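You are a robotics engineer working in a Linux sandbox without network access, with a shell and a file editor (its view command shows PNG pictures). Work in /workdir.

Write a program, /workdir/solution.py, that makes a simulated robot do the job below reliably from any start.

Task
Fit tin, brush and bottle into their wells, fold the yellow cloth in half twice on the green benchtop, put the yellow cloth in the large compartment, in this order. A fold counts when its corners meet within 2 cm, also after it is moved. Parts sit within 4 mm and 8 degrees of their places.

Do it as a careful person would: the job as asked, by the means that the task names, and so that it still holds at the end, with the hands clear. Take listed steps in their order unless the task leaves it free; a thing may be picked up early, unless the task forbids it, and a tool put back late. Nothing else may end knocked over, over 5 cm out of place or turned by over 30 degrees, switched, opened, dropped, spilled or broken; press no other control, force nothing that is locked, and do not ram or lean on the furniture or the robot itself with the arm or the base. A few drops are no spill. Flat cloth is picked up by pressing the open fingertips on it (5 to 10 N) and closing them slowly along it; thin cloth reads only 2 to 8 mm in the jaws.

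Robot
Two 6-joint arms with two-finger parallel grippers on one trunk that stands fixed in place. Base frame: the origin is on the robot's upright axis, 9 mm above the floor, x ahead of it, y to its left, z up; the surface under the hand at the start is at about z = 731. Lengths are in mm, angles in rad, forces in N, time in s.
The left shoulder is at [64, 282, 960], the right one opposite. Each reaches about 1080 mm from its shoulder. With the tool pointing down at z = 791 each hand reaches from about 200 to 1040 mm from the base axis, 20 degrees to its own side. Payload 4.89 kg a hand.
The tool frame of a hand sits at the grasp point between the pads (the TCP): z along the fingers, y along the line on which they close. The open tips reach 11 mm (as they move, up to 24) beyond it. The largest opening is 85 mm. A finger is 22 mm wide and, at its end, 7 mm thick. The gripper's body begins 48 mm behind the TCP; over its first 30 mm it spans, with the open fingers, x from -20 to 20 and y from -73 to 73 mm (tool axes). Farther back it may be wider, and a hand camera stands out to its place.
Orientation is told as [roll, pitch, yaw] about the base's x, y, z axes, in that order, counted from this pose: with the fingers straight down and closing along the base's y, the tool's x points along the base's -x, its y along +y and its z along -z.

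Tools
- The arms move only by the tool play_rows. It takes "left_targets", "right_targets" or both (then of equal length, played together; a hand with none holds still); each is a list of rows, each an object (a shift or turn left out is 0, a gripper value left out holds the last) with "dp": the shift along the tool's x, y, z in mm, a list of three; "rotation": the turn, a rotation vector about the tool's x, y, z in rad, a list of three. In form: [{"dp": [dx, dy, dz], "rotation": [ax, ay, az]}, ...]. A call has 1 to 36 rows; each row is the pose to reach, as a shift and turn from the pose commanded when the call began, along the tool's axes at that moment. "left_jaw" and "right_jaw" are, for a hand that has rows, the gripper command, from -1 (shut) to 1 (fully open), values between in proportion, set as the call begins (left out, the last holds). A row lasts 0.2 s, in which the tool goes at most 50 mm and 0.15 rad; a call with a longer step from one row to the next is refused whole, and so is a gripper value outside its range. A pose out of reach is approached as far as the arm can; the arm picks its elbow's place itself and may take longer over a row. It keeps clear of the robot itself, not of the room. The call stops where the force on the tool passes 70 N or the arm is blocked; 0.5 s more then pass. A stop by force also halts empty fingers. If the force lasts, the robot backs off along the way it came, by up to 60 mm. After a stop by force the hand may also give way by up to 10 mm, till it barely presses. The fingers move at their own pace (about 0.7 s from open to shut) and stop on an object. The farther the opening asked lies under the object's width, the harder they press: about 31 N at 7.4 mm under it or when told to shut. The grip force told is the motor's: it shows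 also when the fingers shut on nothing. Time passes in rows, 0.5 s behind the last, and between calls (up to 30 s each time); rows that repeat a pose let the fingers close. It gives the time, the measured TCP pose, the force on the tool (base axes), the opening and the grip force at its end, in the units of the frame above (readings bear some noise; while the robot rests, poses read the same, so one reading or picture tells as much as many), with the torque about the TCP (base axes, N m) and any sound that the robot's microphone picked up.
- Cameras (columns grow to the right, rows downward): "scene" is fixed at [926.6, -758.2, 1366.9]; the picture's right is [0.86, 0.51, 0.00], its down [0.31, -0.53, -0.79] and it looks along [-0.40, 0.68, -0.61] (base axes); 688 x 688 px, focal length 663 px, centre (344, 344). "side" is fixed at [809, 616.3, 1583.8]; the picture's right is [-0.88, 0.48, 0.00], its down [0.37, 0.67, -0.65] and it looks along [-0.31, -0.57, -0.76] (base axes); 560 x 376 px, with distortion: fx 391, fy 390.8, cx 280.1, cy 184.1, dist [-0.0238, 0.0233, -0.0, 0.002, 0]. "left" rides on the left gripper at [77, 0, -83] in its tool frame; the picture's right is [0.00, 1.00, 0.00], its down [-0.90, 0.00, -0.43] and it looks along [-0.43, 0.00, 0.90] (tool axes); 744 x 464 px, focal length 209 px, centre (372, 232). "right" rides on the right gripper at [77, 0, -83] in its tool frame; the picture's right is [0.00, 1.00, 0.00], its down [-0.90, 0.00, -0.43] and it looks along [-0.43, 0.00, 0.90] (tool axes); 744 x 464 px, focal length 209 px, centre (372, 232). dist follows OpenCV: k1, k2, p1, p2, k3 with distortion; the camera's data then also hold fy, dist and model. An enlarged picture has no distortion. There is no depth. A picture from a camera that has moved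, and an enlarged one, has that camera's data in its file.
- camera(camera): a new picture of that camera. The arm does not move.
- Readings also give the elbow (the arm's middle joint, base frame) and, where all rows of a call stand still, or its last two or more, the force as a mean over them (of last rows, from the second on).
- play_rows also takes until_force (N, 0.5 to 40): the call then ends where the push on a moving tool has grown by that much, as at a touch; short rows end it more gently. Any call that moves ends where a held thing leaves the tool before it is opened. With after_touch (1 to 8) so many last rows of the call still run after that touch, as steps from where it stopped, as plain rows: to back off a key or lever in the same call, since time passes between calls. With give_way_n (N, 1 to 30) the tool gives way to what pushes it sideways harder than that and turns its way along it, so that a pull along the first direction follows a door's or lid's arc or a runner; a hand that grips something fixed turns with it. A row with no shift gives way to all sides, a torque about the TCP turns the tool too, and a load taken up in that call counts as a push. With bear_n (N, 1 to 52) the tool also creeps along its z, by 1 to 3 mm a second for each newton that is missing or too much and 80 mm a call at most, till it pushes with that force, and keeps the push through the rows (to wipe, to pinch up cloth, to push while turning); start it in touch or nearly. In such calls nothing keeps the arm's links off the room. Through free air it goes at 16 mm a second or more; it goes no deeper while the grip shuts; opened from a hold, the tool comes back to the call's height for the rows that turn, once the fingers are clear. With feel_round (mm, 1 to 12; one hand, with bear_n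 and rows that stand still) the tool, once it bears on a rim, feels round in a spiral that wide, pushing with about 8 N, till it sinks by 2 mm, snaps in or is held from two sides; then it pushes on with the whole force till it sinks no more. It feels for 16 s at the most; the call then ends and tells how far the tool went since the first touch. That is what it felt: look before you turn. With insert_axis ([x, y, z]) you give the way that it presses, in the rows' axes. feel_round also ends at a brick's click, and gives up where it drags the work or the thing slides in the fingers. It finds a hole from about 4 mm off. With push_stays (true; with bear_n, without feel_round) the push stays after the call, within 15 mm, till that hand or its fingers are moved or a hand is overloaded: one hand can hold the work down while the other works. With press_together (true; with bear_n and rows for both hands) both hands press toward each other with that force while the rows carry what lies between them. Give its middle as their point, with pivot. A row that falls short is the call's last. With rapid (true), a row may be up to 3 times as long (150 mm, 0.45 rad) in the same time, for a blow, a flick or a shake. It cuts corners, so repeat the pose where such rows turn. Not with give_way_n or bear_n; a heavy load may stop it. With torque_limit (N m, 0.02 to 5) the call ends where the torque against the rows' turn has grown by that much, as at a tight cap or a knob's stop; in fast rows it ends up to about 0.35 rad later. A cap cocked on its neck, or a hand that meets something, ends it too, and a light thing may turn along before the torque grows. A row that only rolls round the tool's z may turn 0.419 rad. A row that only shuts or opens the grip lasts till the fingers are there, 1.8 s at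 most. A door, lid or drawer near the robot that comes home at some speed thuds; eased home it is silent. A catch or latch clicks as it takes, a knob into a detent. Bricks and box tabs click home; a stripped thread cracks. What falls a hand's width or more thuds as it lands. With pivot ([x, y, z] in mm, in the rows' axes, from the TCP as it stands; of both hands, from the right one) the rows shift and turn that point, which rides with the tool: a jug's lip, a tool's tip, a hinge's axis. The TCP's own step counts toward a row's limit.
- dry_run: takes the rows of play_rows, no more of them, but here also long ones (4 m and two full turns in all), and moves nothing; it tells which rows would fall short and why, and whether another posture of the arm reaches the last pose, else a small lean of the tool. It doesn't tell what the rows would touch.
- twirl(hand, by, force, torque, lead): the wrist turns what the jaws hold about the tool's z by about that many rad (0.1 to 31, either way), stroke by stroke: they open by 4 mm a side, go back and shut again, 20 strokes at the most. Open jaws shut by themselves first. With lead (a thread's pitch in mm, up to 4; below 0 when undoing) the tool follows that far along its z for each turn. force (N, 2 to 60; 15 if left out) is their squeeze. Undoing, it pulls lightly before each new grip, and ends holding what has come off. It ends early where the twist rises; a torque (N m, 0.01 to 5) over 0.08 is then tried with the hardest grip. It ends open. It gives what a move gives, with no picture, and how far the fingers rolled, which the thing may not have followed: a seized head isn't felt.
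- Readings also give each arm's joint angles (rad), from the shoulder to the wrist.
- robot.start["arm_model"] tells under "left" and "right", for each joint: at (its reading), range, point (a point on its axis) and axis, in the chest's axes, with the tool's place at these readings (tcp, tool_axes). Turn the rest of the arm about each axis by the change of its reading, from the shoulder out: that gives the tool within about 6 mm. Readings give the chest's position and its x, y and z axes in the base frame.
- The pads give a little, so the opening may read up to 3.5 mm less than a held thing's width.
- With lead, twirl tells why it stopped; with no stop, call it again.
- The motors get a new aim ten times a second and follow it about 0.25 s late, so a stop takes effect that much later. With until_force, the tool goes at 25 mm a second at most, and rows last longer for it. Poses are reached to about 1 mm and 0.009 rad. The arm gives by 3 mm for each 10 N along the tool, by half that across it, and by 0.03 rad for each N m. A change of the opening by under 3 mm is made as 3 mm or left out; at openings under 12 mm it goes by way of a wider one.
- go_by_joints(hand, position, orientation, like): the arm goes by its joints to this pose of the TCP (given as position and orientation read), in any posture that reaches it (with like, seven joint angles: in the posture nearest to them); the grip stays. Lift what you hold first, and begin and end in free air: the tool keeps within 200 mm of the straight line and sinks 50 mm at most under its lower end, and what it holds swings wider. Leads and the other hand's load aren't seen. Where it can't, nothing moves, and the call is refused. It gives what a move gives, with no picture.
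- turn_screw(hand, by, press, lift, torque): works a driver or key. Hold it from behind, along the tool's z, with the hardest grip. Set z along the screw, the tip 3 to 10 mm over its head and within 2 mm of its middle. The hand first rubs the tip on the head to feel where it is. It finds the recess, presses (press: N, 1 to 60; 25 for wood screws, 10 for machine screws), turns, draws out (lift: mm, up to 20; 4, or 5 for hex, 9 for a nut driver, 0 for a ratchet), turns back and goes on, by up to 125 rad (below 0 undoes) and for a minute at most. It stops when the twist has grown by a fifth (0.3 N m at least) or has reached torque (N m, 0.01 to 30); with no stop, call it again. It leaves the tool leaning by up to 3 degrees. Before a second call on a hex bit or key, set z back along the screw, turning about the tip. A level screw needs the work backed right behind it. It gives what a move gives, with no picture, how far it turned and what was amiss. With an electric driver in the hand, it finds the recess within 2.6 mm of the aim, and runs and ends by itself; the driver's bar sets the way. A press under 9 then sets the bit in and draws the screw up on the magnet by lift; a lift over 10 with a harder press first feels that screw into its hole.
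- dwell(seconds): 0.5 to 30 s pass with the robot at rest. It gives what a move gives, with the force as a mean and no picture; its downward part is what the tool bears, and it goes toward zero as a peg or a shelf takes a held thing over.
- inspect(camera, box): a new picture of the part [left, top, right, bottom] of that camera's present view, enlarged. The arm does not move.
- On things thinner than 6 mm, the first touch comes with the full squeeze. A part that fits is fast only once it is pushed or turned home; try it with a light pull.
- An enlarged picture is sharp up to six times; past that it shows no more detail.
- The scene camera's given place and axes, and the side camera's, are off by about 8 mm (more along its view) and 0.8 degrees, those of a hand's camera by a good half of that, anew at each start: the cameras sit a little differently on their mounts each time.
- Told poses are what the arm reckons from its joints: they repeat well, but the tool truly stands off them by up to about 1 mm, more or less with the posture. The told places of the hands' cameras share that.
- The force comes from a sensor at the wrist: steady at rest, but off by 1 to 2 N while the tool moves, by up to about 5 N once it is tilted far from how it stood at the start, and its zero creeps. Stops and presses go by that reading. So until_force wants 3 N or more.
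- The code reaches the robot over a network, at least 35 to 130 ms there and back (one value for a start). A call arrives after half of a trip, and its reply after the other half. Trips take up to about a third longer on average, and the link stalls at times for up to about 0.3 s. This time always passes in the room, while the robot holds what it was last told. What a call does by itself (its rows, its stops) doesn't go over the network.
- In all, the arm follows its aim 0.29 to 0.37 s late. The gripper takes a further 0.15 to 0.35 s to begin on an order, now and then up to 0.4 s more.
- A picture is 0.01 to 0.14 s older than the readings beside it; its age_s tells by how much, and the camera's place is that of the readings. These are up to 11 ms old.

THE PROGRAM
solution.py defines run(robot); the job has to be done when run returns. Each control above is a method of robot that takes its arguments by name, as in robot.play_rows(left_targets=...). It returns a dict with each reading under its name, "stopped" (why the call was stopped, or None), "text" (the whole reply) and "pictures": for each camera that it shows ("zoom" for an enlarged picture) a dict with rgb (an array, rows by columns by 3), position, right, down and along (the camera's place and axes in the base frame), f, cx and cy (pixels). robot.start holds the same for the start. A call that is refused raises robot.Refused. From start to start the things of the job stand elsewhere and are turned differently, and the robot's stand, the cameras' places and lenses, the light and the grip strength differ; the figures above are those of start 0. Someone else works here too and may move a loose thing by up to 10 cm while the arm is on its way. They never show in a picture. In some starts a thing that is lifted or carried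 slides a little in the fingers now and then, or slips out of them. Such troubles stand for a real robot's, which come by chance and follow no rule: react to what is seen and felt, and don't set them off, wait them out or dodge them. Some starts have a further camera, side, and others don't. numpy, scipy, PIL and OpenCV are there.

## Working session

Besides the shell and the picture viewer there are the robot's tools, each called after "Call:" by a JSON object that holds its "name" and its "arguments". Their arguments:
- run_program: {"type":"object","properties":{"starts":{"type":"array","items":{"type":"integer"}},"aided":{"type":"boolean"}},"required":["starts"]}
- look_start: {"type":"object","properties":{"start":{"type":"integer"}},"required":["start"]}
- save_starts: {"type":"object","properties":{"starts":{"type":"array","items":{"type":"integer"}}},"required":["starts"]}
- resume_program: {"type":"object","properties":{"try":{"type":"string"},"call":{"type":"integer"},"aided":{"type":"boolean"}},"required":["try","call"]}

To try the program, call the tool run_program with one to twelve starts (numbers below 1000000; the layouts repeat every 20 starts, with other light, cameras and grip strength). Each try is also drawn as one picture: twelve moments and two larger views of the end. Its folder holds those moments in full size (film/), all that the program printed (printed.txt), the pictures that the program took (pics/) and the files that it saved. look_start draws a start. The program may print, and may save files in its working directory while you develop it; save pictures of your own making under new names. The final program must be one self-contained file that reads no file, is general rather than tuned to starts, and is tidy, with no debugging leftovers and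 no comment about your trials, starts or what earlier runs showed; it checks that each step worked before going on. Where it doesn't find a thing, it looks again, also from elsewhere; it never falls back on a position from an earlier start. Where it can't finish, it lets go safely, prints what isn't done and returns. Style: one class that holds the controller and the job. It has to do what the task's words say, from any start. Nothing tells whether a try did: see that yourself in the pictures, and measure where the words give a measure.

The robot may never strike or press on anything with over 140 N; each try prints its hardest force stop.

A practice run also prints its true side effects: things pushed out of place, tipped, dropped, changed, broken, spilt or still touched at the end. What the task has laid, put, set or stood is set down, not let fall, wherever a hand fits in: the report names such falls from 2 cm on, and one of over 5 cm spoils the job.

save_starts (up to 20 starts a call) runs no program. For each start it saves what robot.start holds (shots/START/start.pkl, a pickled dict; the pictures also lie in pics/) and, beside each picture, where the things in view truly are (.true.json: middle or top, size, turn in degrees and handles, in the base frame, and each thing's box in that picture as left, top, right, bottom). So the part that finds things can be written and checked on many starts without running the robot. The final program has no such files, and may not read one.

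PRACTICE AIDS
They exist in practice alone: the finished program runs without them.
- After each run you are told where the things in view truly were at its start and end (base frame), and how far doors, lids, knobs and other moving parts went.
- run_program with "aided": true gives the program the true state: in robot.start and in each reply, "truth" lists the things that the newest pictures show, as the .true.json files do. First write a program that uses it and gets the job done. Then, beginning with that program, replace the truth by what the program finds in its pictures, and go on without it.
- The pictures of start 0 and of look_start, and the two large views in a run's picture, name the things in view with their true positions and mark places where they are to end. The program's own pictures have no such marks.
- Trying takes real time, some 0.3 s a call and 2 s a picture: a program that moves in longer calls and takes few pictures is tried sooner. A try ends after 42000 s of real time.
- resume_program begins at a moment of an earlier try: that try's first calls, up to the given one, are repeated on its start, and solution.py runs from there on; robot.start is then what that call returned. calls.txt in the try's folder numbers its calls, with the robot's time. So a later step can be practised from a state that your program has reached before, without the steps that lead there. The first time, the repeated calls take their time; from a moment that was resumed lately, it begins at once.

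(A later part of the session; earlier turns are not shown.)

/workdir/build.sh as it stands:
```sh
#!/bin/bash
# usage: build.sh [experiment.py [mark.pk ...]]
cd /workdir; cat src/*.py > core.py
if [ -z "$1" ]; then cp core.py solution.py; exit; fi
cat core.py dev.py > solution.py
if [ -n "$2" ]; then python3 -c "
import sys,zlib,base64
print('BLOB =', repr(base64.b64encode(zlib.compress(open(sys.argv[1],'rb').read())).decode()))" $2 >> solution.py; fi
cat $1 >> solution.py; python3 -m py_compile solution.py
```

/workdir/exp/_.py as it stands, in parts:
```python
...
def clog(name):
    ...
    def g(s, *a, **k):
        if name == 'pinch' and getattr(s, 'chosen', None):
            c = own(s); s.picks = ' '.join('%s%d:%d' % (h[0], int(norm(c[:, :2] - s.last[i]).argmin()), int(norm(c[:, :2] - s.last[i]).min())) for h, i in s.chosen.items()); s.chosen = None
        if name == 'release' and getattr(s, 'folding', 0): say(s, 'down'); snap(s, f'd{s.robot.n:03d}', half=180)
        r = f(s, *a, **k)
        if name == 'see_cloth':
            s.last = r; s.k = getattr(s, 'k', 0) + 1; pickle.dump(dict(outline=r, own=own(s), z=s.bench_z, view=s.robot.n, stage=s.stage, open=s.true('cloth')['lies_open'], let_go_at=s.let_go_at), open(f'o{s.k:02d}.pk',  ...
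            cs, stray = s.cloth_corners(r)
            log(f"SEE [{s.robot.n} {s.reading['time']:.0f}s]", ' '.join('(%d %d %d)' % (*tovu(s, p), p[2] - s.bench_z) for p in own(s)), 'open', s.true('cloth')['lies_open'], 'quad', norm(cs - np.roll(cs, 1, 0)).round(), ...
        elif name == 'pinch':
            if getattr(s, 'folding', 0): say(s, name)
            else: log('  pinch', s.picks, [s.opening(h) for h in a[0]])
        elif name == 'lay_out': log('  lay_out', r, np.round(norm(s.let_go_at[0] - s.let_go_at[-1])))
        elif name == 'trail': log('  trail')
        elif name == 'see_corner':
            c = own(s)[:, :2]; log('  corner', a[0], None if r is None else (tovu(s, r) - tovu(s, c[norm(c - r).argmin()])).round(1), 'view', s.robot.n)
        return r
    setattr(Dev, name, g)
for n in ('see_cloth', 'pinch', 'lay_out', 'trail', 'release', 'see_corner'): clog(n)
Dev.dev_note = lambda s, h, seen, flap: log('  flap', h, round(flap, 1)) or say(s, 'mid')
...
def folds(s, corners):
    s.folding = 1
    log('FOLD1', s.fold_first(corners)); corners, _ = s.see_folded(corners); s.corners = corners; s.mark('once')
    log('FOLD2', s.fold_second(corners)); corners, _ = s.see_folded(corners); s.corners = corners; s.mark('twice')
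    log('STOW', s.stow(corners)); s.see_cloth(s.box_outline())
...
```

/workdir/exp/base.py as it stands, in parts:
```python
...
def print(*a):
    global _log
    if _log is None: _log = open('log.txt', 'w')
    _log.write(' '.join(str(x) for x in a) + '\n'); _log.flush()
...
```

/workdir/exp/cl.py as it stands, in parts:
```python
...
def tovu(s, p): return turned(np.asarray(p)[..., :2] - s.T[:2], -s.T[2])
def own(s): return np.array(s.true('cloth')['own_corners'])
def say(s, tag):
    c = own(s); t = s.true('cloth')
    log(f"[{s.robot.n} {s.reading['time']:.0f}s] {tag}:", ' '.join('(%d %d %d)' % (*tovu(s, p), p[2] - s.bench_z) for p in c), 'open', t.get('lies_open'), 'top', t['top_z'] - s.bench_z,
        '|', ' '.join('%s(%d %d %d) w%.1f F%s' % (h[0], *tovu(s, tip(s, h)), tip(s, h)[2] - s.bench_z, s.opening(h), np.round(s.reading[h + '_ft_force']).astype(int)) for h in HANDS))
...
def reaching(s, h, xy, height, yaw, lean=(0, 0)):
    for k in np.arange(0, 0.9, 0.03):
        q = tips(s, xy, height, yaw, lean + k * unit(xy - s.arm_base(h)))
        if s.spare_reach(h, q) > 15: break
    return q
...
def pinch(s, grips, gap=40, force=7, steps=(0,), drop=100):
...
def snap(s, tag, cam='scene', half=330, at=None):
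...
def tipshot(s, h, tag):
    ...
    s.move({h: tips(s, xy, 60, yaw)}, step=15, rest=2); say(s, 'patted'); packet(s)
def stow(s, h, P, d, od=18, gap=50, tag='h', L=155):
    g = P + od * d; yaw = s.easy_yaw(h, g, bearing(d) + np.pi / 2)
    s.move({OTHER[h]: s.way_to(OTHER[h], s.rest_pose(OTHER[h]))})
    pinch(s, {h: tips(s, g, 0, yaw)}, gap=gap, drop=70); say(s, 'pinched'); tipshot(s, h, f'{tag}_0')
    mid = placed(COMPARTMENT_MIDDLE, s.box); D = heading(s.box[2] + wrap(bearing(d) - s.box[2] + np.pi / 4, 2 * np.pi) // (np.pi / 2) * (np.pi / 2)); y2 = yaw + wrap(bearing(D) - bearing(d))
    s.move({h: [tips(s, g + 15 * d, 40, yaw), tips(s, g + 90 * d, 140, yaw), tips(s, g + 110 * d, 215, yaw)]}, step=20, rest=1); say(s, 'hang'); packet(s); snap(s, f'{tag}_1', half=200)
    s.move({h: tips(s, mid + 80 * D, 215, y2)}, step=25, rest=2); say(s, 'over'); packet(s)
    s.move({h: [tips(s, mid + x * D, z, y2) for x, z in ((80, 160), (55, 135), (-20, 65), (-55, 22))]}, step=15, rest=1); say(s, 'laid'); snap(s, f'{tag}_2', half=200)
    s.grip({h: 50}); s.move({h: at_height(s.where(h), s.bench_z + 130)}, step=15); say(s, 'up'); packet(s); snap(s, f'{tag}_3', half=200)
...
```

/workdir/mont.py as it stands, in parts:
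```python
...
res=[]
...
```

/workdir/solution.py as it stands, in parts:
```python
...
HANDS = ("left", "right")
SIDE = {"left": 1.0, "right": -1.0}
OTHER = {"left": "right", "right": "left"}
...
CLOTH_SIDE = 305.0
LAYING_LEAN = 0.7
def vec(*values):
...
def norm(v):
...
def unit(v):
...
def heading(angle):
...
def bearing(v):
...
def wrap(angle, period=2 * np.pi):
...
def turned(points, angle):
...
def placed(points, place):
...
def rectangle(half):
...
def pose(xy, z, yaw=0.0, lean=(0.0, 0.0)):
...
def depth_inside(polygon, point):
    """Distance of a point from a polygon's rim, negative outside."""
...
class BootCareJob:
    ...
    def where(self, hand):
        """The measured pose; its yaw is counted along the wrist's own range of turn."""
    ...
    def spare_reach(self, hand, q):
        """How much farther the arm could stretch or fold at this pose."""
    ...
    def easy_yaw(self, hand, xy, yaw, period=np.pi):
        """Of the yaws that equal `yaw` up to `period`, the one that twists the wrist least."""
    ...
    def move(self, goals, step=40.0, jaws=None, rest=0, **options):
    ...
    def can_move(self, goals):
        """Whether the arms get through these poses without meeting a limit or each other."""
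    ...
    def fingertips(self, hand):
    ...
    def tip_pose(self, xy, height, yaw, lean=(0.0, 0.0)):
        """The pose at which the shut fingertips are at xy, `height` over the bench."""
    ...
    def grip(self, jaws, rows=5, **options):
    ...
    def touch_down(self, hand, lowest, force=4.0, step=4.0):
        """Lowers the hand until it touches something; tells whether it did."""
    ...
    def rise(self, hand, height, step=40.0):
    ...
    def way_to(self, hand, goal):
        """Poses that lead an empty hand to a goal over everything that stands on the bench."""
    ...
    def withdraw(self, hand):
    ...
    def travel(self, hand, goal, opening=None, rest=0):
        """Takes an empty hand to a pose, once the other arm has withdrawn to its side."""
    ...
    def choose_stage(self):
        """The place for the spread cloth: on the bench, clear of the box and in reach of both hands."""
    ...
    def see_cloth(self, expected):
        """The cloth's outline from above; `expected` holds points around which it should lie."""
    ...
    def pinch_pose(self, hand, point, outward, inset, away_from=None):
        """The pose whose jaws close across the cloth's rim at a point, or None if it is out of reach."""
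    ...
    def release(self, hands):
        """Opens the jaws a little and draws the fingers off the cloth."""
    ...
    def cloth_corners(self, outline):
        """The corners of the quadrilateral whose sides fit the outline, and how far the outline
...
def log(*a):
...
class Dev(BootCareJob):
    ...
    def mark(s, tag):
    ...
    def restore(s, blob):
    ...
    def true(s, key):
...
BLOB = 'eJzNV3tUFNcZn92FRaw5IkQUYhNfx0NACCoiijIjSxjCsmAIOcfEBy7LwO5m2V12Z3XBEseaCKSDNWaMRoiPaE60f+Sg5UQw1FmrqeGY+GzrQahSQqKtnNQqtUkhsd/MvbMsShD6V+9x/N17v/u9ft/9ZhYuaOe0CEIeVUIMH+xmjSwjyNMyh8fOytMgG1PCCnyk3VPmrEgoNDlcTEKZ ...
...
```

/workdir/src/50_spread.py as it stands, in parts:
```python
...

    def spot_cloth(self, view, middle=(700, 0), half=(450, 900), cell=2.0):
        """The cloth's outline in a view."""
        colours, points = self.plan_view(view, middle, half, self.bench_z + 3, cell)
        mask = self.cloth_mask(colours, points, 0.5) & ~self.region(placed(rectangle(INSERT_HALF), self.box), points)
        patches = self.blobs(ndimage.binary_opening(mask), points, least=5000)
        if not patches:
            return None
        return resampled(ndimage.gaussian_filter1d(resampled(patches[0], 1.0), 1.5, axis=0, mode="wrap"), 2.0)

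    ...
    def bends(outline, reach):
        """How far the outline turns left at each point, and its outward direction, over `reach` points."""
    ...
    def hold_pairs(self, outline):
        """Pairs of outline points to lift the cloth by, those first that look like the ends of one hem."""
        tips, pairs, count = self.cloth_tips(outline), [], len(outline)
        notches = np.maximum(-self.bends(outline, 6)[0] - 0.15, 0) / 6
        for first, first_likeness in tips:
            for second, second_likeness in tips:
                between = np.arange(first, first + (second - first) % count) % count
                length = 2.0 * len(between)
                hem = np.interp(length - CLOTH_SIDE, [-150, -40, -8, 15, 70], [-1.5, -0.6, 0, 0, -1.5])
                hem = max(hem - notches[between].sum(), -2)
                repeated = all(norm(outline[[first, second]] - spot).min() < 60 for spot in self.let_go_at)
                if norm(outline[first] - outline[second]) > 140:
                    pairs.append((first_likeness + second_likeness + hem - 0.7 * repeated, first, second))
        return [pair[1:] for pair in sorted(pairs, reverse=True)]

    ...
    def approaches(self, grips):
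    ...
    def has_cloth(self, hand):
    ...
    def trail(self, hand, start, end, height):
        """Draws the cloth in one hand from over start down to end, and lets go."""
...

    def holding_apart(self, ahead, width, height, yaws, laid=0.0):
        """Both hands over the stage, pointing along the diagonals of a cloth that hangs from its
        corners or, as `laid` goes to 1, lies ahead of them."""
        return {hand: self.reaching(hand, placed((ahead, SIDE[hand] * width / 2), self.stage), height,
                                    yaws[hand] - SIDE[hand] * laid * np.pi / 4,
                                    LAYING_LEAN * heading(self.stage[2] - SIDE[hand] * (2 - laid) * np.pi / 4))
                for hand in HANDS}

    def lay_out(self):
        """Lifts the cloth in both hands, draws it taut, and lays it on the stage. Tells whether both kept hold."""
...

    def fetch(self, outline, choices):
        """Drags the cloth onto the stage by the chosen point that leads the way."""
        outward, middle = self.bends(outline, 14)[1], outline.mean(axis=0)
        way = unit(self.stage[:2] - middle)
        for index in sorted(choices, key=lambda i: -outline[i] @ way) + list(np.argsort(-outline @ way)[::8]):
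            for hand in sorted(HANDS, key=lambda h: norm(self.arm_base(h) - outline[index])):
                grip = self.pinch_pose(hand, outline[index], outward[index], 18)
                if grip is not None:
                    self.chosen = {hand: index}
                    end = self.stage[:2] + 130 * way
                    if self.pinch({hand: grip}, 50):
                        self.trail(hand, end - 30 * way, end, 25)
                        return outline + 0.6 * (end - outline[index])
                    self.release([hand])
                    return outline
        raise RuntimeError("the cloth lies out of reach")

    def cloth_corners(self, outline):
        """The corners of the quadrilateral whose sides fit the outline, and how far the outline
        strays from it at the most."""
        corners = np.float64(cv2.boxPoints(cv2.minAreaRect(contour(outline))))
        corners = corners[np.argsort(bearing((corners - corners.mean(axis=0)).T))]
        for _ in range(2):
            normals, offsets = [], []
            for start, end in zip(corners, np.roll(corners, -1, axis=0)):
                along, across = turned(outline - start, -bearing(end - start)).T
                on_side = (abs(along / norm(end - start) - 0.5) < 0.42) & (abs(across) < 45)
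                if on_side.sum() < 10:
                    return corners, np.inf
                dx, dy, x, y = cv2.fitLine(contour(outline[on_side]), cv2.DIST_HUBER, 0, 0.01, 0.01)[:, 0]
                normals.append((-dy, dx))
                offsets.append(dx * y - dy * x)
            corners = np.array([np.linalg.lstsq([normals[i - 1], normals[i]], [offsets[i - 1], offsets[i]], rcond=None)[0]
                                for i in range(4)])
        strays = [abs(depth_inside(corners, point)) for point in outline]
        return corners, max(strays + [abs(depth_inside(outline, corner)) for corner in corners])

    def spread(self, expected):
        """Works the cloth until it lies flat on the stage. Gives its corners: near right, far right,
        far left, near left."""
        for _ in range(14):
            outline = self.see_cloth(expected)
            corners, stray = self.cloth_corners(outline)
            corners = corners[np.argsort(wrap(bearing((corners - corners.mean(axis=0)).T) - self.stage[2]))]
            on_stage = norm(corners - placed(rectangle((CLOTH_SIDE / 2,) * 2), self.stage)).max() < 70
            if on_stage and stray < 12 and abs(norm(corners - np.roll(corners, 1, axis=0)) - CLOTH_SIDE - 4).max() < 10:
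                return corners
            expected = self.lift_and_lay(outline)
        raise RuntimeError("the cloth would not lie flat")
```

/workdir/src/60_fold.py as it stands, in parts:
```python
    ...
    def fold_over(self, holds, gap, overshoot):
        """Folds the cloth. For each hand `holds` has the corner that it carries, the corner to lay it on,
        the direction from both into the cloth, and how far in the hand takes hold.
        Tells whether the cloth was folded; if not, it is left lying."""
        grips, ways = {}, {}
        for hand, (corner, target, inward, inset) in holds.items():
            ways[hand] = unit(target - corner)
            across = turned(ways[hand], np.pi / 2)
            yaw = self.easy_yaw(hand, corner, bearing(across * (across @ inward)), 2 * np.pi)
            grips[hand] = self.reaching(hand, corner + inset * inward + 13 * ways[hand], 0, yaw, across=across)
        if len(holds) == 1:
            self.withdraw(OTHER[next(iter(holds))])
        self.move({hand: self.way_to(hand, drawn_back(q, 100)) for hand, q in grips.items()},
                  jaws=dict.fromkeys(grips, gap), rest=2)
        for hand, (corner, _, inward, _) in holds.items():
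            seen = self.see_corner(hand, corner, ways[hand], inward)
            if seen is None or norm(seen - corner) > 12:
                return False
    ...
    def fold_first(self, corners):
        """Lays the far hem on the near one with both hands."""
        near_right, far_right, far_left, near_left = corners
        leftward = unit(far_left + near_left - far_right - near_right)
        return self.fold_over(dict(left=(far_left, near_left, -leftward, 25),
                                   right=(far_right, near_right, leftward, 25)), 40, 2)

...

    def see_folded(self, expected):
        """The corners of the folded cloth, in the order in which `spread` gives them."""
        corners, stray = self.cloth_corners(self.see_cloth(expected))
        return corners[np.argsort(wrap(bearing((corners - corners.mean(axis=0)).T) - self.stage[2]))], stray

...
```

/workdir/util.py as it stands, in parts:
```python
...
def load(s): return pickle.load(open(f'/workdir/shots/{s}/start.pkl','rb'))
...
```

```bash
cd /workdir; cat exp/c2.py; cut -c1-220 runs/009_start9/log.txt | head -30; python3 mont.py view/m.jpg 5 320 runs/009_start9/t_*_left.png runs/010_start9/f_*.png runs/013_start9/f_*.png runs/011_start9/g_0.png runs/013_start9/v019.png
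```

```text
@guarded
def run(s):
    s.restore(BLOB); a = s.T[2]
    tests = [('A', 0, 20, 20, 40), ('B', 0, 27, 20, 40), ('C', 0, 10, 20, 40), ('D', 45, 11, 11, 40), ('E', 45, 21, 21, 40), ('F', -45, 25, 25, 40), ('G', 0, 25, 20, 60), ('H', 0, 14, 14, 24)]
    for i, (tag, ang, od, oe, gap) in enumerate(tests):
        c = own(s)[:, :2]; grips = {}; info = {}
        for h, k, kd, ke in ((('right', 1, 2, 0), ('left', 0, 3, 1)) if i % 2 == 0 else (('right', 2, 1, 3), ('left', 3, 0, 2))):
            d = unit(c[kd] - c[k]); e = unit(c[ke] - c[k]); g = c[k] + od * d + oe * e
            close = d * np.cos(np.radians(ang)) + e * np.sin(np.radians(ang))
            yaw = bearing(close) + np.pi / 2
            yaw = a - SIDE[h] * np.pi / 2 + wrap(yaw - a + SIDE[h] * np.pi / 2, np.pi)
            grips[h] = reaching(s, h, g, 0, yaw); info[h] = (k, d, e)
        say(s, 'before ' + tag)
        pinch(s, grips, gap=gap, drop=50); w = [s.opening(h) for h in HANDS]
        s.move({h: up(s.where(h), 70) for h in HANDS}, step=15, rest=1); c3 = own(s)
        for h, (k, d, e) in info.items():
            r = c3[k] - tip(s, h); log('   ', tag, h, 'w', w, s.opening(h), 'corner rel tips d,e,z', round(r[:2] @ d), round(r[:2] @ e), round(r[2]), 'lean', norm(grips[h][4:]).round(2))
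            tipshot(s, h, f't_{tag}_{h}')
        s.move({h: up(s.where(h) - vec(*(15 * info[h][1]), 0, 0, 0, 0), -64) for h in HANDS}, step=15)
        s.grip({h: 50 for h in HANDS}); s.move({h: up(s.where(h), 50) for h in HANDS}, step=15)
    say(s, 'end')
[1 86s] before A: (-37 217 1) (-7 -93 12) (-312 -126 1) (-337 175 1) open 0.97 top 13.0 | l(-99 39 313) w85.1 F[0 0 0] r(-262 -581 254) w40.3 F[ 0 -1  0]
    A right w [2.5, 4.8] 2.5 corner rel tips d,e,z -1 -7 11 lean 0.0
    A left w [2.5, 4.8] 2.5 corner rel tips d,e,z -1 -20 0 lean 0.0
[12 112s] before B: (-16 219 2) (15 -78 4) (-282 -123 1) (-316 178 1) open 0.98 top 14.0 | l(-40 196 54) w50.4 F[1 0 0] r(-14 -73 53) w50.1 F[-1 -1  0]
    B right w [2.8, 2.5] 2.5 corner rel tips d,e,z -3 -25 -16 lean 0.0
    B left w [2.8, 2.5] 2.8 corner rel tips d,e,z -6 -21 -16 lean 0.0
[23 136s] before C: (-46 214 1) (-19 -84 3) (-278 -125 1) (-346 172 1) open 0.9 top 31.0 | l(-302 160 55) w49.6 F[0 0 0] r(-272 -101 55) w50.4 F[ 0 -1  0]
    C right w [2.5, 2.8] 2.8 corner rel tips d,e,z -2 -18 3 lean 0.0
    C left w [2.5, 2.8] 2.5 corner rel tips d,e,z -1 -21 0 lean 0.0
[34 155s] before D: (-13 219 1) (8 -79 2) (-287 -122 1) (-319 184 1) open 0.98 top 15.0 | l(-39 195 54) w50.1 F[0 0 0] r(-16 -63 53) w50.4 F[ 0 -1  0]
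    D right w [2.5, 2.0] 2.0 corner rel tips d,e,z 1 1 0 lean 0.0
    D left w [2.5, 2.0] 2.5 corner rel tips d,e,z -2 1 1 lean 0.0
[45 175s] before E: (-41 218 1) (-20 -82 1) (-308 -120 1) (-337 174 1) open 0.98 top 14.0 | l(-321 172 54) w50.4 F[0 0 0] r(-292 -111 54) w50.4 F[ 0 -1 -1]
    E right w [1.7, 3.1] 2.8 corner rel tips d,e,z -3 -8 -16 lean 0.0
    E left w [1.7, 3.1] 1.7 corner rel tips d,e,z -15 -14 -10 lean 0.0
[56 200s] before F: (-23 229 4) (-11 -64 1) (-284 -114 1) (-319 184 1) open 0.97 top 14.0 | l(-45 196 54) w50.1 F[0 0 0] r(-27 -62 54) w50.4 F[ 0 -1  0]
   STOP 62 stopped in row 4 (left hand): the held thing left the tool; the commanded pose is now the measured one
    F right w [0.0, 2.0] 2.0 corner rel tips d,e,z -26 -18 -13 lean 0.0
    F left w [0.0, 2.0] 0.0 corner rel tips d,e,z -46 -15 -43 lean 0.0
   STOP 65 stopped in row 5 (right hand): the force on the tool passed its limit at 141 N (the readings are from after the stop); the commanded pose is now the measured one
[67 220s] before G: (-38 233 2) (-10 -72 1) (-301 -121 1) (-341 173 1) open 0.96 top 15.0 | l(-300 161 51) w50.1 F[0 0 0] r(-274 -86 51) w50.1 F[ 0  0 -1]
    G right w [3.9, 3.1] 3.1 corner rel tips d,e,z 0 -22 8 lean 0.0
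    G left w [3.9, 3.1] 2.8 corner rel tips d,e,z -1 -15 9 lean 0.0
[78 243s] before H: (-12 230 1) (-10 -76 3) (-261 -122 1) (-305 185 1) open 0.9 top 28.0 | l(-46 211 54) w50.4 F[0 0 0] r(-22 -54 53) w50.4 F[0 0 0]
   STOP 84 stopped in row 3 (left hand): the held thing left the tool; the commanded pose is now the measured one
    H right w [0.0, 0.0] 0.0 corner rel tips d,e,z -15 -15 -38 lean 0.0
    H left w [0.0, 0.0] 0.0 corner rel tips d,e,z -15 -13 -37 lean 0.0
   STOP 87 stopped in row 5 (right hand): the force on the tool passed its limit at 121 N (the readings are from after the stop); the commanded pose is now the measured one
[89 263s] end: (-11 237 1) (-5 -67 5) (-258 -126 1) (-320 180 1) open 0.93 top 28.0 | l(-297 171 51) w50.4 F[0 0 0] r(-259 -106 51) w50.4 F[-1 -1  0]
END 262.9 real 486.3845126628876 cpu 1.238650389
```

View /workdir/view/m.jpg

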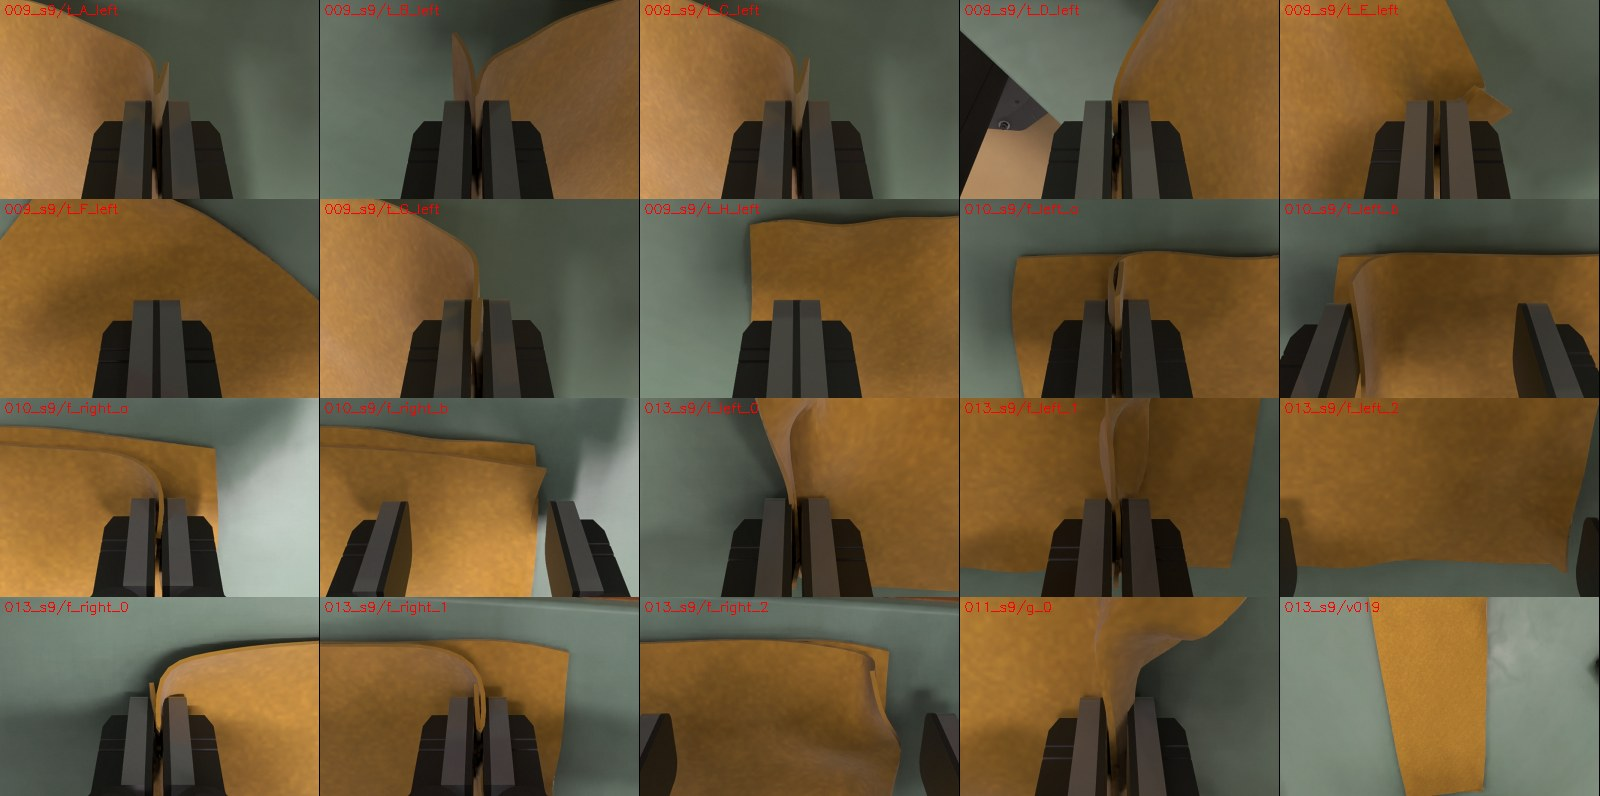

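```bash
cd /workdir; cat > exp/i1.py <<'E'
def view(s, tag):
    o = s.see_cloth(own(s)[:, :2]); cs, stray = s.cloth_corners(o); c = own(s)
    cs = np.array([cs[norm(cs - p[:2]).argmin()] for p in c])
    log(tag, 'view', s.robot.n, 'stray %.0f' % stray, 'corner off', norm(cs - c[:, :2]).round(), 'z', (c[:, 2] - s.bench_z).round(), 'open', s.true('cloth')['lies_open']); return cs
def wipe(s, cs, k, height=None, force=4):
    m = cs.mean(0); out = unit(cs[k] - m); h = 'left' if tovu(s, cs[k])[1] > tovu(s, m)[1] else 'right'; o = OTHER[h]
    yaw = s.easy_yaw(h, cs[k], bearing(out) + np.pi / 2)
    a, b = cs[k] - 70 * out, cs[k] + 15 * out
    if height is not None:
        s.travel(h, s.tip_pose(a, 30, yaw), 0); s.move({h: [s.tip_pose(a, height, yaw), s.tip_pose(b, height, yaw)]}, step=8)
    else:
        p = m - 20 * out
        s.travel(o, s.tip_pose(p, 30, s.T[2] - SIDE[o] * np.pi / 2), 0); s.touch_down(o, s.bench_z + 20); s.grip({o: 0}, rows=3, bear_n=15, push_stays=True)
        s.move({h: s.way_to(h, s.tip_pose(a, 30, yaw))}, jaws={h: 0}); s.touch_down(h, s.bench_z + 20); s.move({h: pose(b, s.where(h)[2], yaw)}, step=8, bear_n=force)
        s.rise(o, 130)
    s.rise(h, 130); say(s, f'wiped {k}')
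def hem_lay(s, i, j, inset=55, od=10, gap=40):
    c = own(s)[:, :2]; m = c.mean(0)
    if tovu(s, c[i])[1] < tovu(s, c[j])[1]: i, j = j, i
    e = unit(c[j] - c[i]); out = turned(e, np.pi / 2); out *= np.sign(out @ (c[i] - m))
    for h in HANDS: s.withdraw(h)
    P = dict(left=c[i] + inset * e, right=c[j] - inset * e)
    grips = {h: s.pinch_pose(h, P[h], out, od, P[OTHER[h]]) for h in HANDS}
    s.pinch(grips, gap); say(s, 'pinched')
    for h in HANDS: tipshot(s, h, f't{s.robot.n:03d}')
    half = 152; start = {h: s.fingertips(h)[:2] for h in HANDS}; width = norm(start['left'] - start['right']) - 2
    swing = wrap(s.stage[2] + np.pi / 2 - bearing(start["left"] - start["right"])); yaws = {h: s.where(h)[3] + swing for h in HANDS}
    P = lambda h, ahead, height, laid: s.reaching(h, placed((ahead, SIDE[h] * width / 2), s.stage), height, yaws[h], laid * LAYING_LEAN * heading(s.stage[2]))
    s.move({h: [s.reaching(h, start[h], 130, s.where(h)[3]), P(h, half + 30, 335, 0)] for h in HANDS}, step=25, rest=2); snap(s, f'h{s.robot.n:03d}')
    s.move({h: [P(h, *x) for x in ((half + 20, 300, 0), (half - 50, 225, 0.1), (55 - half, 40, 0.9), (20 - half, 15, 1))] for h in HANDS}, step=25); snap(s, f'h{s.robot.n:03d}')
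    s.release(HANDS)
Dev.dev_note = lambda s, h, seen, flap: log('  flap', h, round(flap, 1)) or say(s, 'mid')
@guarded
def run(s):
    if s.robot.start['time'] > 300:
        s.restore(BLOB); cs = view(s, 'start')
        for k in (3, 2, 1): wipe(s, cs, k, 3)
        cs = view(s, 'hover')
        for k in (3, 2, 1): wipe(s, cs, k)
        view(s, 'pinned')
    else:
        s.restore(BLOB2); s.choose_stage(); view(s, 'start')
        for i, j, inset, od in ((0, 1, 55, 10), (2, 3, 70, 3), (0, 1, 40, 3)):
            hem_lay(s, i, j, inset, od); view(s, f'laid {inset} {od}')
E
cat exp/cl.py exp/i1.py > exp/_.py; ./build.sh exp/_.py runs/014_start0/mark_parts.pk; python3 -c "
import zlib,base64
print('BLOB2 =', repr(base64.b64encode(zlib.compress(open('runs/008_start9/mark_flat.pk','rb').read())).decode()))" >> solution.py; sed -n 148,150p runs/017_start0/calls.txt; python3 -c "
import pickle; print(pickle.load(open('/workdir/runs/008_start9/mark_flat.pk','rb'))['state'].keys())"
```

```text
148 414.6 s camera
149 414.8 s inspect
150 419.2 s play_rows
dict_keys(['mount', 'bench_z', 'bench', 'box', 'places', 'seated', 'heap', 'done', 'T'])
```

Call:
{"name": "resume_program", "arguments": {"try": "017_start0", "call": 149, "aided": true}}

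```text
start 0: the program ran to its end; ended at 531 s after 47 calls; force stops 0; side effects: none; picture: runs/018_start0/film.png
truly, at the start (base frame, mm): red balm tin middle [557.0, 405.0, 743.0], turned 30.0 degrees; boot brush middle [581.0, 296.0, 745.0], turned 75.0 degrees; small oil bottle middle [532.0, 163.0, 764.0], turned -27.0 degrees; yellow cloth middle [764.0, 230.0, 752.0], its own corners [[713.0, 371.0, 736.0], [737.0, 219.0, 731.0], [889.0, 146.0, 731.0], [675.0, 188.0, 731.0]], 28% lying open; green benchtop top [816.0, -4.0, 731.0], turned -86.0 degrees; large compartment top [644.0, -351.0, 735.0], turned -86.0 degrees; black care box middle [684.0, -348.0, 746.0], turned -86.0 degrees
truly, at the end (base frame, mm): red balm tin middle [557.0, 405.0, 743.0], turned 30.0 degrees; boot brush middle [476.0, 543.0, 745.0], turned 35.0 degrees; small oil bottle middle [576.0, 549.0, 764.0], turned 20.0 degrees; yellow cloth middle [707.0, 11.0, 733.0], its own corners [[567.0, -155.0, 731.0], [857.0, -120.0, 740.0], [849.0, 177.0, 738.0], [544.0, 151.0, 737.0]], 92% lying open; green benchtop top [816.0, -4.0, 731.0], turned -86.0 degrees; large compartment top [644.0, -351.0, 735.0], turned -86.0 degrees
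```

Call:
{"name": "resume_program", "arguments": {"try": "008_start9", "call": 32, "aided": true}}

```text
start 9: the program ran to its end; ended at 234 s after 58 calls; force stops 0; side effects: none; picture: runs/019_start9/film.png
truly, at the start (base frame, mm): red balm tin middle [491.0, 303.0, 749.0], turned -18.0 degrees; boot brush middle [509.0, 181.0, 751.0], turned -135.0 degrees; small oil bottle middle [426.0, -58.0, 770.0], turned -17.0 degrees; yellow cloth middle [691.0, 160.0, 757.0], its own corners [[706.0, 282.0, 738.0], [652.0, 162.0, 743.0], [747.0, 19.0, 738.0], [602.0, 196.0, 738.0]], 30% lying open; green benchtop top [727.0, -160.0, 737.0], turned -96.0 degrees; large compartment top [501.0, -475.0, 741.0], turned -96.0 degrees; black care box middle [541.0, -478.0, 752.0], turned -96.0 degrees
truly, at the end (base frame, mm): red balm tin middle [491.0, 303.0, 749.0], turned -18.0 degrees; boot brush middle [535.0, 244.0, 751.0], turned -134.0 degrees; small oil bottle middle [488.0, 439.0, 770.0], turned 49.0 degrees; yellow cloth middle [616.0, -82.0, 745.0], its own corners [[534.0, 93.0, 757.0], [616.0, -61.0, 745.0], [741.0, -148.0, 761.0], [790.0, -31.0, 738.0]], 54% lying open; green benchtop top [727.0, -160.0, 737.0], turned -96.0 degrees; large compartment top [501.0, -475.0, 741.0], turned -96.0 degrees
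```

```bash
cd /workdir; cut -c1-170 runs/018_start0/log.txt; cut -c1-200 runs/019_start9/log.txt
```

```text
start view 4 stray 34 corner off [ 7. 34. 26. 14.] z [-0.  3.  3. 13.] open 0.95
[7 427s] wiped 3: (-326 -110 0) (-30 -83 2) (-41 196 2) (-319 198 6) open 0.95 top 21.799999999999955 | l(-331 212 106) w0.0 F[0 0 0] r(-459 -674 257) w23.6 F[ 0 -1  1]
[10 436s] wiped 2: (-326 -110 0) (-30 -83 2) (-15 198 5) (-319 198 6) open 0.96 top 11.799999999999955 | l(-5 202 105) w0.0 F[0 0 0] r(-459 -675 257) w23.6 F[ 0 -1  1]
[14 449s] wiped 1: (-276 -158 0) (16 -136 0) (35 150 5) (-272 149 6) open 1.0 top 9.799999999999955 | l(-358 742 255) w0.0 F[0 0 0] r(1 -120 106) w0.0 F[ 0 -1  1]
hover view 17 stray 35 corner off [ 6. 33.  4.  2.] z [-0. -0.  6.  7.] open 1.0
[25 475s] wiped 3: (-297 -130 0) (4 -129 7) (6 168 6) (-293 170 4) open 0.95 top 9.799999999999955 | l(-283 161 104) w0.0 F[ 0  0 -1] r(-103 -17 98) w0.0 F[ 0 -1  0]
[34 497s] wiped 2: (-273 -123 0) (28 -98 7) (36 193 7) (-268 181 5) open 0.94 top 9.799999999999955 | l(50 161 104) w0.0 F[ 0 -1  0] r(-129 -18 99) w0.0 F[0 0 0]
[43 523s] wiped 1: (-258 -133 0) (32 -118 8) (45 178 6) (-260 173 5) open 0.92 top 13.799999999999955 | l(-131 11 99) w0.0 F[0 0 0] r(50 -171 105) w0.0 F[0 0 0]
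pinned view 47 stray 8 corner off [4. 6. 2. 7.] z [-0.  9.  7.  6.] open 0.92
END 531.2 real 217.496919631958 cpu 1.525926453
start view 5 stray 15 corner off [4. 6. 7. 6.] z [ 1. 12.  1.  1.] open 0.97
[10 114s] pinched: (-38 196 24) (-36 -72 42) (-297 -123 1) (-325 182 1) open 0.91 top 42.0 | l(-42 161 1) w2.0 F[0 1 6] r(-22 -39 0) w2.5 F[-2 -1  6]
laid 55 10 view 22 stray 6 corner off [7. 9. 6. 4.] z [7. 1. 9. 3.] open 0.98
[27 158s] pinched: (-216 265 6) (-222 -41 1) (87 -39 10) (77 228 34) open 0.91 top 38.0 | l(61 188 1) w2.0 F[-1 -2  8] r(64 24 1) w2.0 F[1 3 7]
laid 70 3 view 39 stray 30 corner off [  1. 111.  24.   8.] z [5. 5. 1. 6.] open 0.79
[44 206s] pinched: (79 241 16) (-7 0 12) (-195 -49 1) (-213 245 6) open 0.73 top 27.0 | l(59 214 1) w2.8 F[-1  1  8] r(-9 50 3) w3.1 F[-2  0  8]
laid 40 3 view 58 stray 24 corner off [  5. 132.  78.  10.] z [20.  8. 24.  1.] open 0.54
END 233.2 real 388.3664276599884 cpu 2.313526465
```

```bash
cd /workdir; R=runs/018_start0; Q=runs/019_start9; ls $Q/*.png | tr '\n' ' '; H=260 python3 mont.py view/m.jpg 4 400 $R/v004.png $R/v017.png $R/v047.png $Q/v005.png $Q/v022.png $Q/v039.png $Q/v058.png $Q/h*.png $Q/t*.png
```

```text
runs/019_start9/film.png runs/019_start9/h013.png runs/019_start9/h015.png runs/019_start9/h030.png runs/019_start9/h032.png runs/019_start9/h047.png runs/019_start9/h049.png runs/019_start9/t010.png runs/019_start9/t011.png runs/019_start9/t027.png runs/019_start9/t028.png runs/019_start9/t044.png runs/019_start9/t045.png runs/019_start9/v004.png runs/019_start9/v005.png runs/019_start9/v021.png runs/019_start9/v022.png runs/019_start9/v038.png runs/019_start9/v039.png runs/019_start9/v055.png runs/019_start9/v057.png runs/019_start9/v058.png 
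```

View /workdir/view/m.jpg

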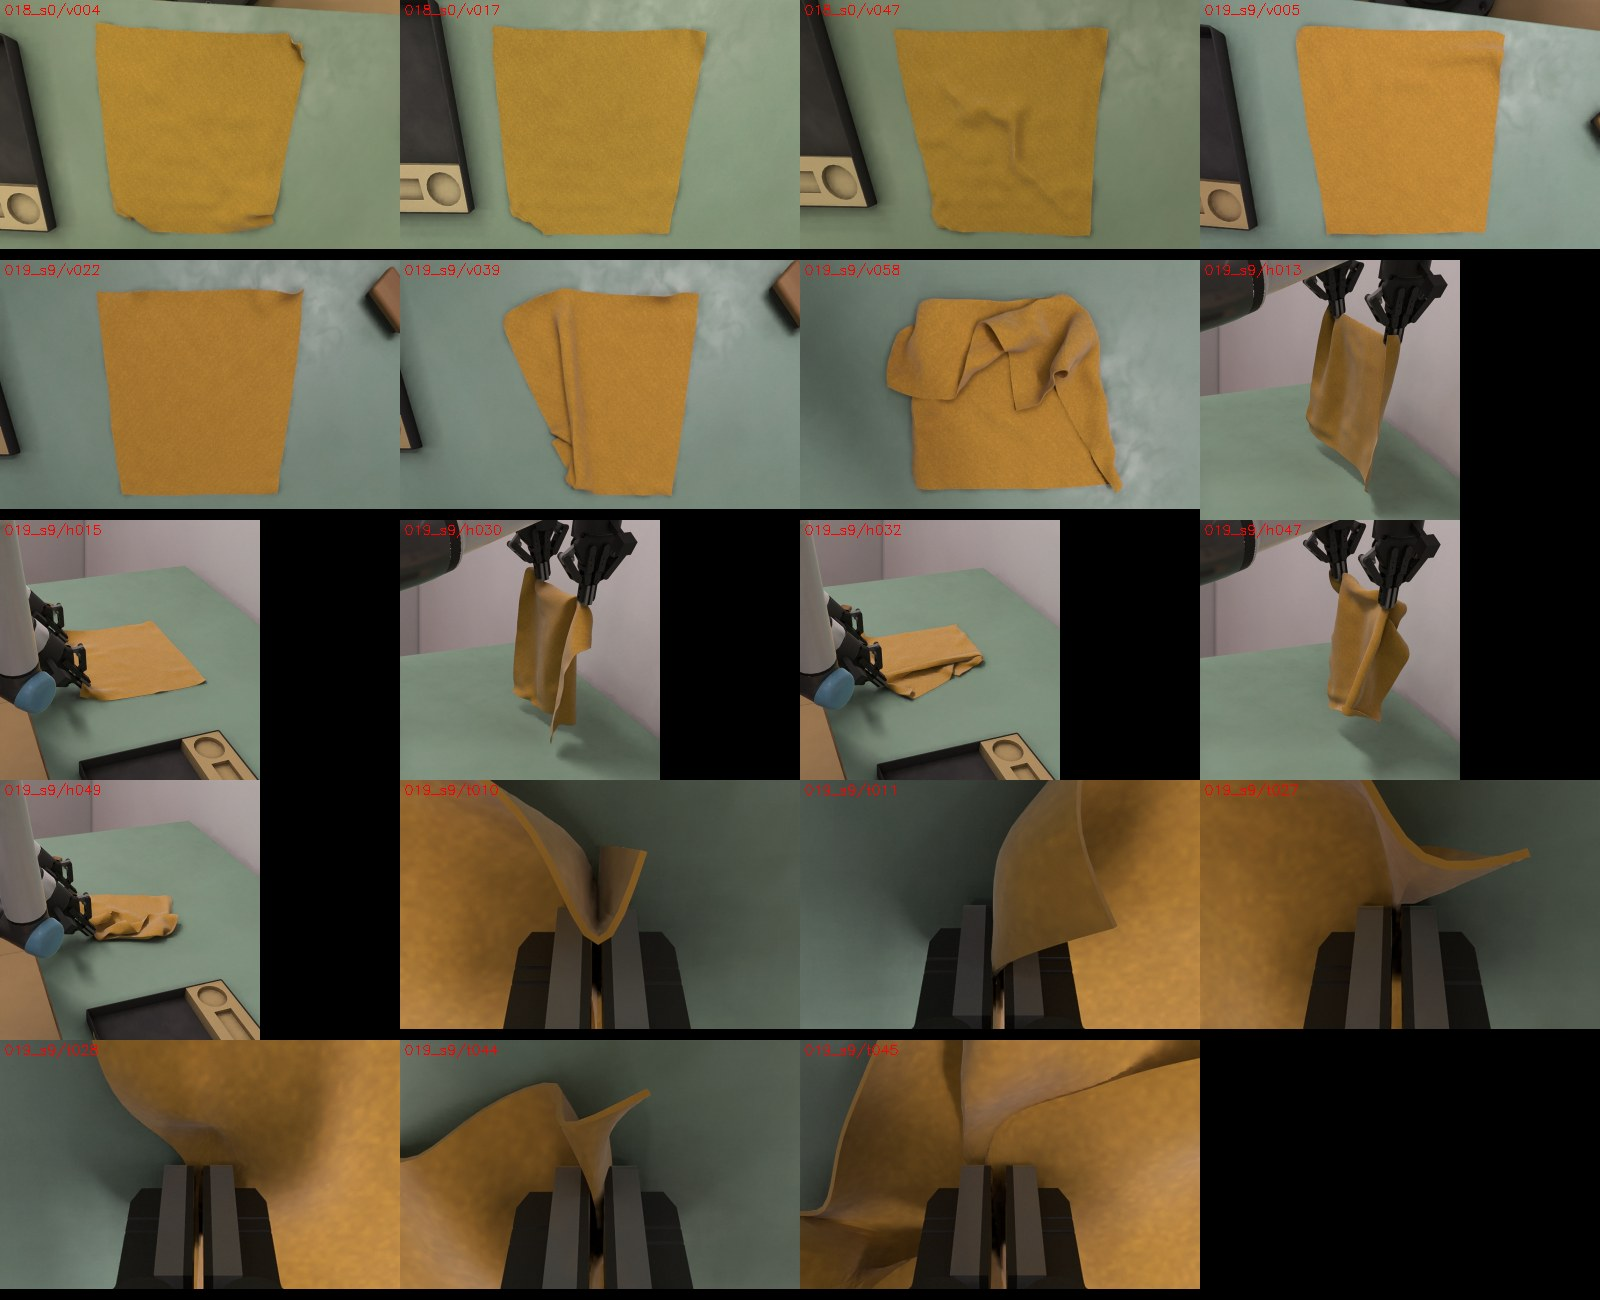

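```bash
cd /workdir; python3 - <<'E'
f='src/50_spread.py'; t=open(f).read()
def rep(a,b):
    global t
    assert a in t, a
    t=t.replace(a,b)
rep('''                if norm(outline[first] - outline[second]) > 140:
''','''                if 140 < norm(outline[first] - outline[second]) < CLOTH_SIDE + 40:
''')
a=t.index("    def holding_apart"); b=t.index("    def fetch")
t=t[:a]+'''    def lay_out(self, splay):
        """Lifts the cloth in both hands, draws it taut, and lays it on the stage. The jaws have closed
        at the angle `splay` to the square on the line between them. Tells whether it was laid."""
        half, start = CLOTH_SIDE / 2, {hand: self.fingertips(hand)[:2] for hand in HANDS}
        swing = wrap(self.stage[2] + np.pi / 2 - bearing(start["left"] - start["right"]))
        yaws = {hand: self.where(hand)[3] + swing for hand in HANDS}

        def holding(hand, width, ahead, height, laid=0.0):
            yaw = yaws[hand] + wrap(self.stage[2] + np.pi / 2 - yaws[hand], np.pi) - SIDE[hand] * laid * splay
            lean = (1 - laid) * vec(0, -SIDE[hand] * splay) + laid * LAYING_LEAN * heading(-SIDE[hand] * splay)
            return self.reaching(hand, placed((ahead, SIDE[hand] * width / 2), self.stage), height, yaw,
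                                 turned(lean, self.stage[2]))

        slack = max(norm(start["left"] - start["right"]) - 10, 150)
        if self.move({hand: [self.reaching(hand, start[hand], 130, self.where(hand)[3]),
                             holding(hand, slack, half + 25, 335)] for hand in HANDS}, step=25, rest=2):
            self.move({hand: holding(hand, CLOTH_SIDE + 50, half + 25, 335) for hand in HANDS}, step=5, until_force=3)
        taut = norm(self.fingertips("left") - self.fingertips("right"))
        if taut > CLOTH_SIDE + 40 or not all(map(self.has_cloth, HANDS)):
            return False
        stops = ((half + 20, 305, 0), (half - 45, 225, 0.1), (55 - half, 40, 0.9), (25 - half, 15, 1))
        if not self.move({hand: [holding(hand, taut - 8, *stop) for stop in stops] for hand in HANDS}, step=25):
            return False
        self.let_go_at = [self.fingertips(hand)[:2] for hand in HANDS]
        self.release(HANDS)
        return True

    def lift_and_lay(self, points, outwards, inset, splay):
        """Takes the cloth at two points of its rim and lays it out. Tells whether the hands got there."""
        for hand in HANDS:
            self.withdraw(hand)
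        for order in (1, -1):
            leftward = heading(self.stage[2] + np.pi / 2)
            chosen = dict(zip(HANDS, np.argsort(-points @ leftward)[::order]))
            grips = {hand: self.pinch_pose(hand, points[i], outwards[i], inset, points[1 - i]) for hand, i in chosen.items()}
            if (unit(points[chosen["left"]] - points[chosen["right"]]) @ leftward > -0.35
                    and all(q is not None for q in grips.values()) and self.can_move(self.approaches(grips))):
                break
        else:
            return False
        self.chosen = {hand: points[i] for hand, i in chosen.items()}
        self.let_go_at = points
        if len(self.pinch(grips, 44)) < 2:
            self.release(HANDS)
        elif not self.lay_out(splay):
            holding = [hand for hand in HANDS if self.has_cloth(hand)][:1]
            self.release([hand for hand in HANDS if hand not in holding])
            for hand in holding:
                self.withdraw(OTHER[hand])
                self.trail(hand, placed((0, -SIDE[hand] * 160), self.stage), placed((0, SIDE[hand] * 200), self.stage), 380)
        return True

    def loosen(self, outline):
        """One attempt at opening up the crumpled cloth. Gives points around which it lies afterwards."""
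        outward, pairs = self.bends(outline, 14)[1], self.hold_pairs(outline)
        for pair in pairs[:1] if norm(outline.mean(axis=0) - self.stage[:2]) > 140 else pairs[:6]:
            if self.lift_and_lay(outline[pair], outward[pair], 14, np.pi / 4):
                return self.stage_corners()
        return self.fetch(outline, pairs[0] if pairs else range(0, len(outline), 10))

'''+t[b:]
rep("return [pair[1:] for pair in sorted","return [list(pair[1:]) for pair in sorted")
rep("self.chosen = {hand: index}","self.chosen = {hand: outline[index]}")
rep("outward[index], 18)","outward[index], 14)")
rep("self.pinch({hand: grip}, 50)","self.pinch({hand: grip}, 44)")
rep('''    def spot_cloth(''','''    def stage_corners(self):
        return placed(rectangle((CLOTH_SIDE / 2, CLOTH_SIDE / 2)), self.stage)

    def spot_cloth(''')
rep('''        """The corners of the quadrilateral whose sides fit the outline, and how far the outline
        strays from it at the most."""''','''        """The corners (near right, far right, far left, near left) of the quadrilateral whose sides fit
        the outline, and how far the outline strays from it at the most."""''')
rep("corners = corners[np.argsort(bearing((corners - corners.mean(axis=0)).T))]","corners = corners[np.argsort(wrap(bearing((corners - corners.mean(axis=0)).T) - self.stage[2]))]")
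a=t.index("    def spread")
t=t[:a]+'''    def smooth_corner(self, corner, outward, height):
        """Sweeps the shut fingertips outward just over the cloth, which unrolls a curled corner."""
        hand = max(HANDS, key=lambda h: self.spare_reach(h, self.tip_pose(corner, 0, 0)))
        yaw = self.easy_yaw(hand, corner, bearing(outward) + np.pi / 2)
        start, end = corner - 75 * outward, corner + 10 * outward
        self.travel(hand, self.tip_pose(start, 25, yaw), 0)
        self.move({hand: [self.tip_pose(start, height, yaw), self.tip_pose(end, height, yaw)]}, step=5, until_force=8)
        self.rise(hand, 130)

    def spread(self, expected):
        """Works the cloth until it lies flat on the stage. Gives its corners."""
        sweeps = 0
        for _ in range(24):
            outline = self.see_cloth(expected)
            corners, stray = self.cloth_corners(outline)
            sides = np.roll(corners, -1, axis=0) - corners
            square = stray < 50 and abs(norm(sides) - CLOTH_SIDE - 3).max() < 14
            bluntness = np.array([-depth_inside(outline, corner) for corner in corners])
            if square and norm(corners - self.stage_corners()).max() < 85:
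                if stray < 15 and bluntness.max() < (7, 9, 12)[sweeps]:
                    return corners
                if sweeps < 2 and bluntness.max() > 7:
                    for corner in corners[bluntness > 7]:
                        self.smooth_corner(corner, unit(corner - corners.mean(axis=0)), (3.5, 2.5)[sweeps])
                    expected, sweeps = corners, sweeps + 1
                    continue
            sweeps, expected, hem = 0, self.stage_corners(), unit(sides[1])
            if not (square and self.lift_and_lay(corners[1:3] + [38 * hem, -38 * hem], [turned(hem, -np.pi / 2)] * 2, 9, 0.0)):
                expected = self.loosen(outline)
        raise RuntimeError("the cloth would not lie flat")
'''
open(f,'w').write(t)
f='src/60_fold.py'; t=open(f).read()
rep("-leftward, 25)","-leftward, 45)"); rep("leftward, 25)), 40","leftward, 45)), 40")
rep("13 * ways[hand], 0, yaw","11 * ways[hand], 0, yaw")
a=t.index("    def see_folded"); b=t.index("    def stow")
t=t[:a]+t[b:]
open(f,'w').write(t)
f='exp/s2.py'; t=open(f).read()
t=t.replace("s.last[i]","i").replace("s.see_folded(corners)","s.cloth_corners(s.see_cloth(corners))")
rep("'stray %.0f' % stray,","'stray %.0f' % stray, np.round([-depth_inside(r, c) for c in cs]) if stray < 50 else '',")
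rep("elif name == 'trail': log('  trail')","elif name in ('trail', 'smooth_corner'): log('  ' + name)")
rep("'release', 'see_corner'): clog","'release', 'see_corner', 'smooth_corner'): clog")
rep("            cs, stray = s.cloth_corners(r)\n","            cs, stray = s.cloth_corners(r)\n            if s.k > 11 and not getattr(s, 'folding', 0): s.mark('stuck'); raise RuntimeError('enough')\n")
open(f,'w').write(t)
E
cat exp/cl.py exp/s2.py > exp/_.py; ./build.sh exp/_.py runs/014_start0/mark_parts.pk; sed -i 's/^    s.corners = s.spread(s.heap); s.mark(.flat.)/    s.corners = s.spread(placed(rectangle((150, 150)), s.stage)); s.mark("flat")/' solution.py; sed -n 163,165p runs/017_start0/calls.txt
```

```text
163 466.6 s camera
164 466.7 s inspect
165 471.1 s play_rows
```

Call:
{"name": "resume_program", "arguments": {"try": "017_start0", "call": 149, "aided": true}}

```text
start 0: the program ran to its end; ended at 847 s after 155 calls; force stops 0; side effects: none; picture: runs/020_start0/film.png
truly, at the start (base frame, mm): red balm tin middle [557.0, 405.0, 743.0], turned 30.0 degrees; boot brush middle [581.0, 296.0, 745.0], turned 75.0 degrees; small oil bottle middle [532.0, 163.0, 764.0], turned -27.0 degrees; yellow cloth middle [764.0, 230.0, 752.0], its own corners [[713.0, 371.0, 736.0], [737.0, 219.0, 731.0], [889.0, 146.0, 731.0], [675.0, 188.0, 731.0]], 28% lying open; green benchtop top [816.0, -4.0, 731.0], turned -86.0 degrees; large compartment top [644.0, -351.0, 735.0], turned -86.0 degrees; black care box middle [684.0, -348.0, 746.0], turned -86.0 degrees
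truly, at the end (base frame, mm): red balm tin middle [557.0, 405.0, 743.0], turned 30.0 degrees; boot brush middle [476.0, 543.0, 745.0], turned 35.0 degrees; small oil bottle middle [576.0, 549.0, 764.0], turned 20.0 degrees; yellow cloth middle [640.0, -346.0, 740.0], its own corners [[569.0, -284.0, 747.0], [574.0, -258.0, 740.0], [565.0, -258.0, 743.0], [571.0, -322.0, 749.0]], 28% lying open; green benchtop top [816.0, -4.0, 731.0], turned -86.0 degrees; large compartment top [644.0, -351.0, 735.0], turned -86.0 degrees; black care box middle [684.0, -348.0, 746.0], turned -86.0 degrees
```

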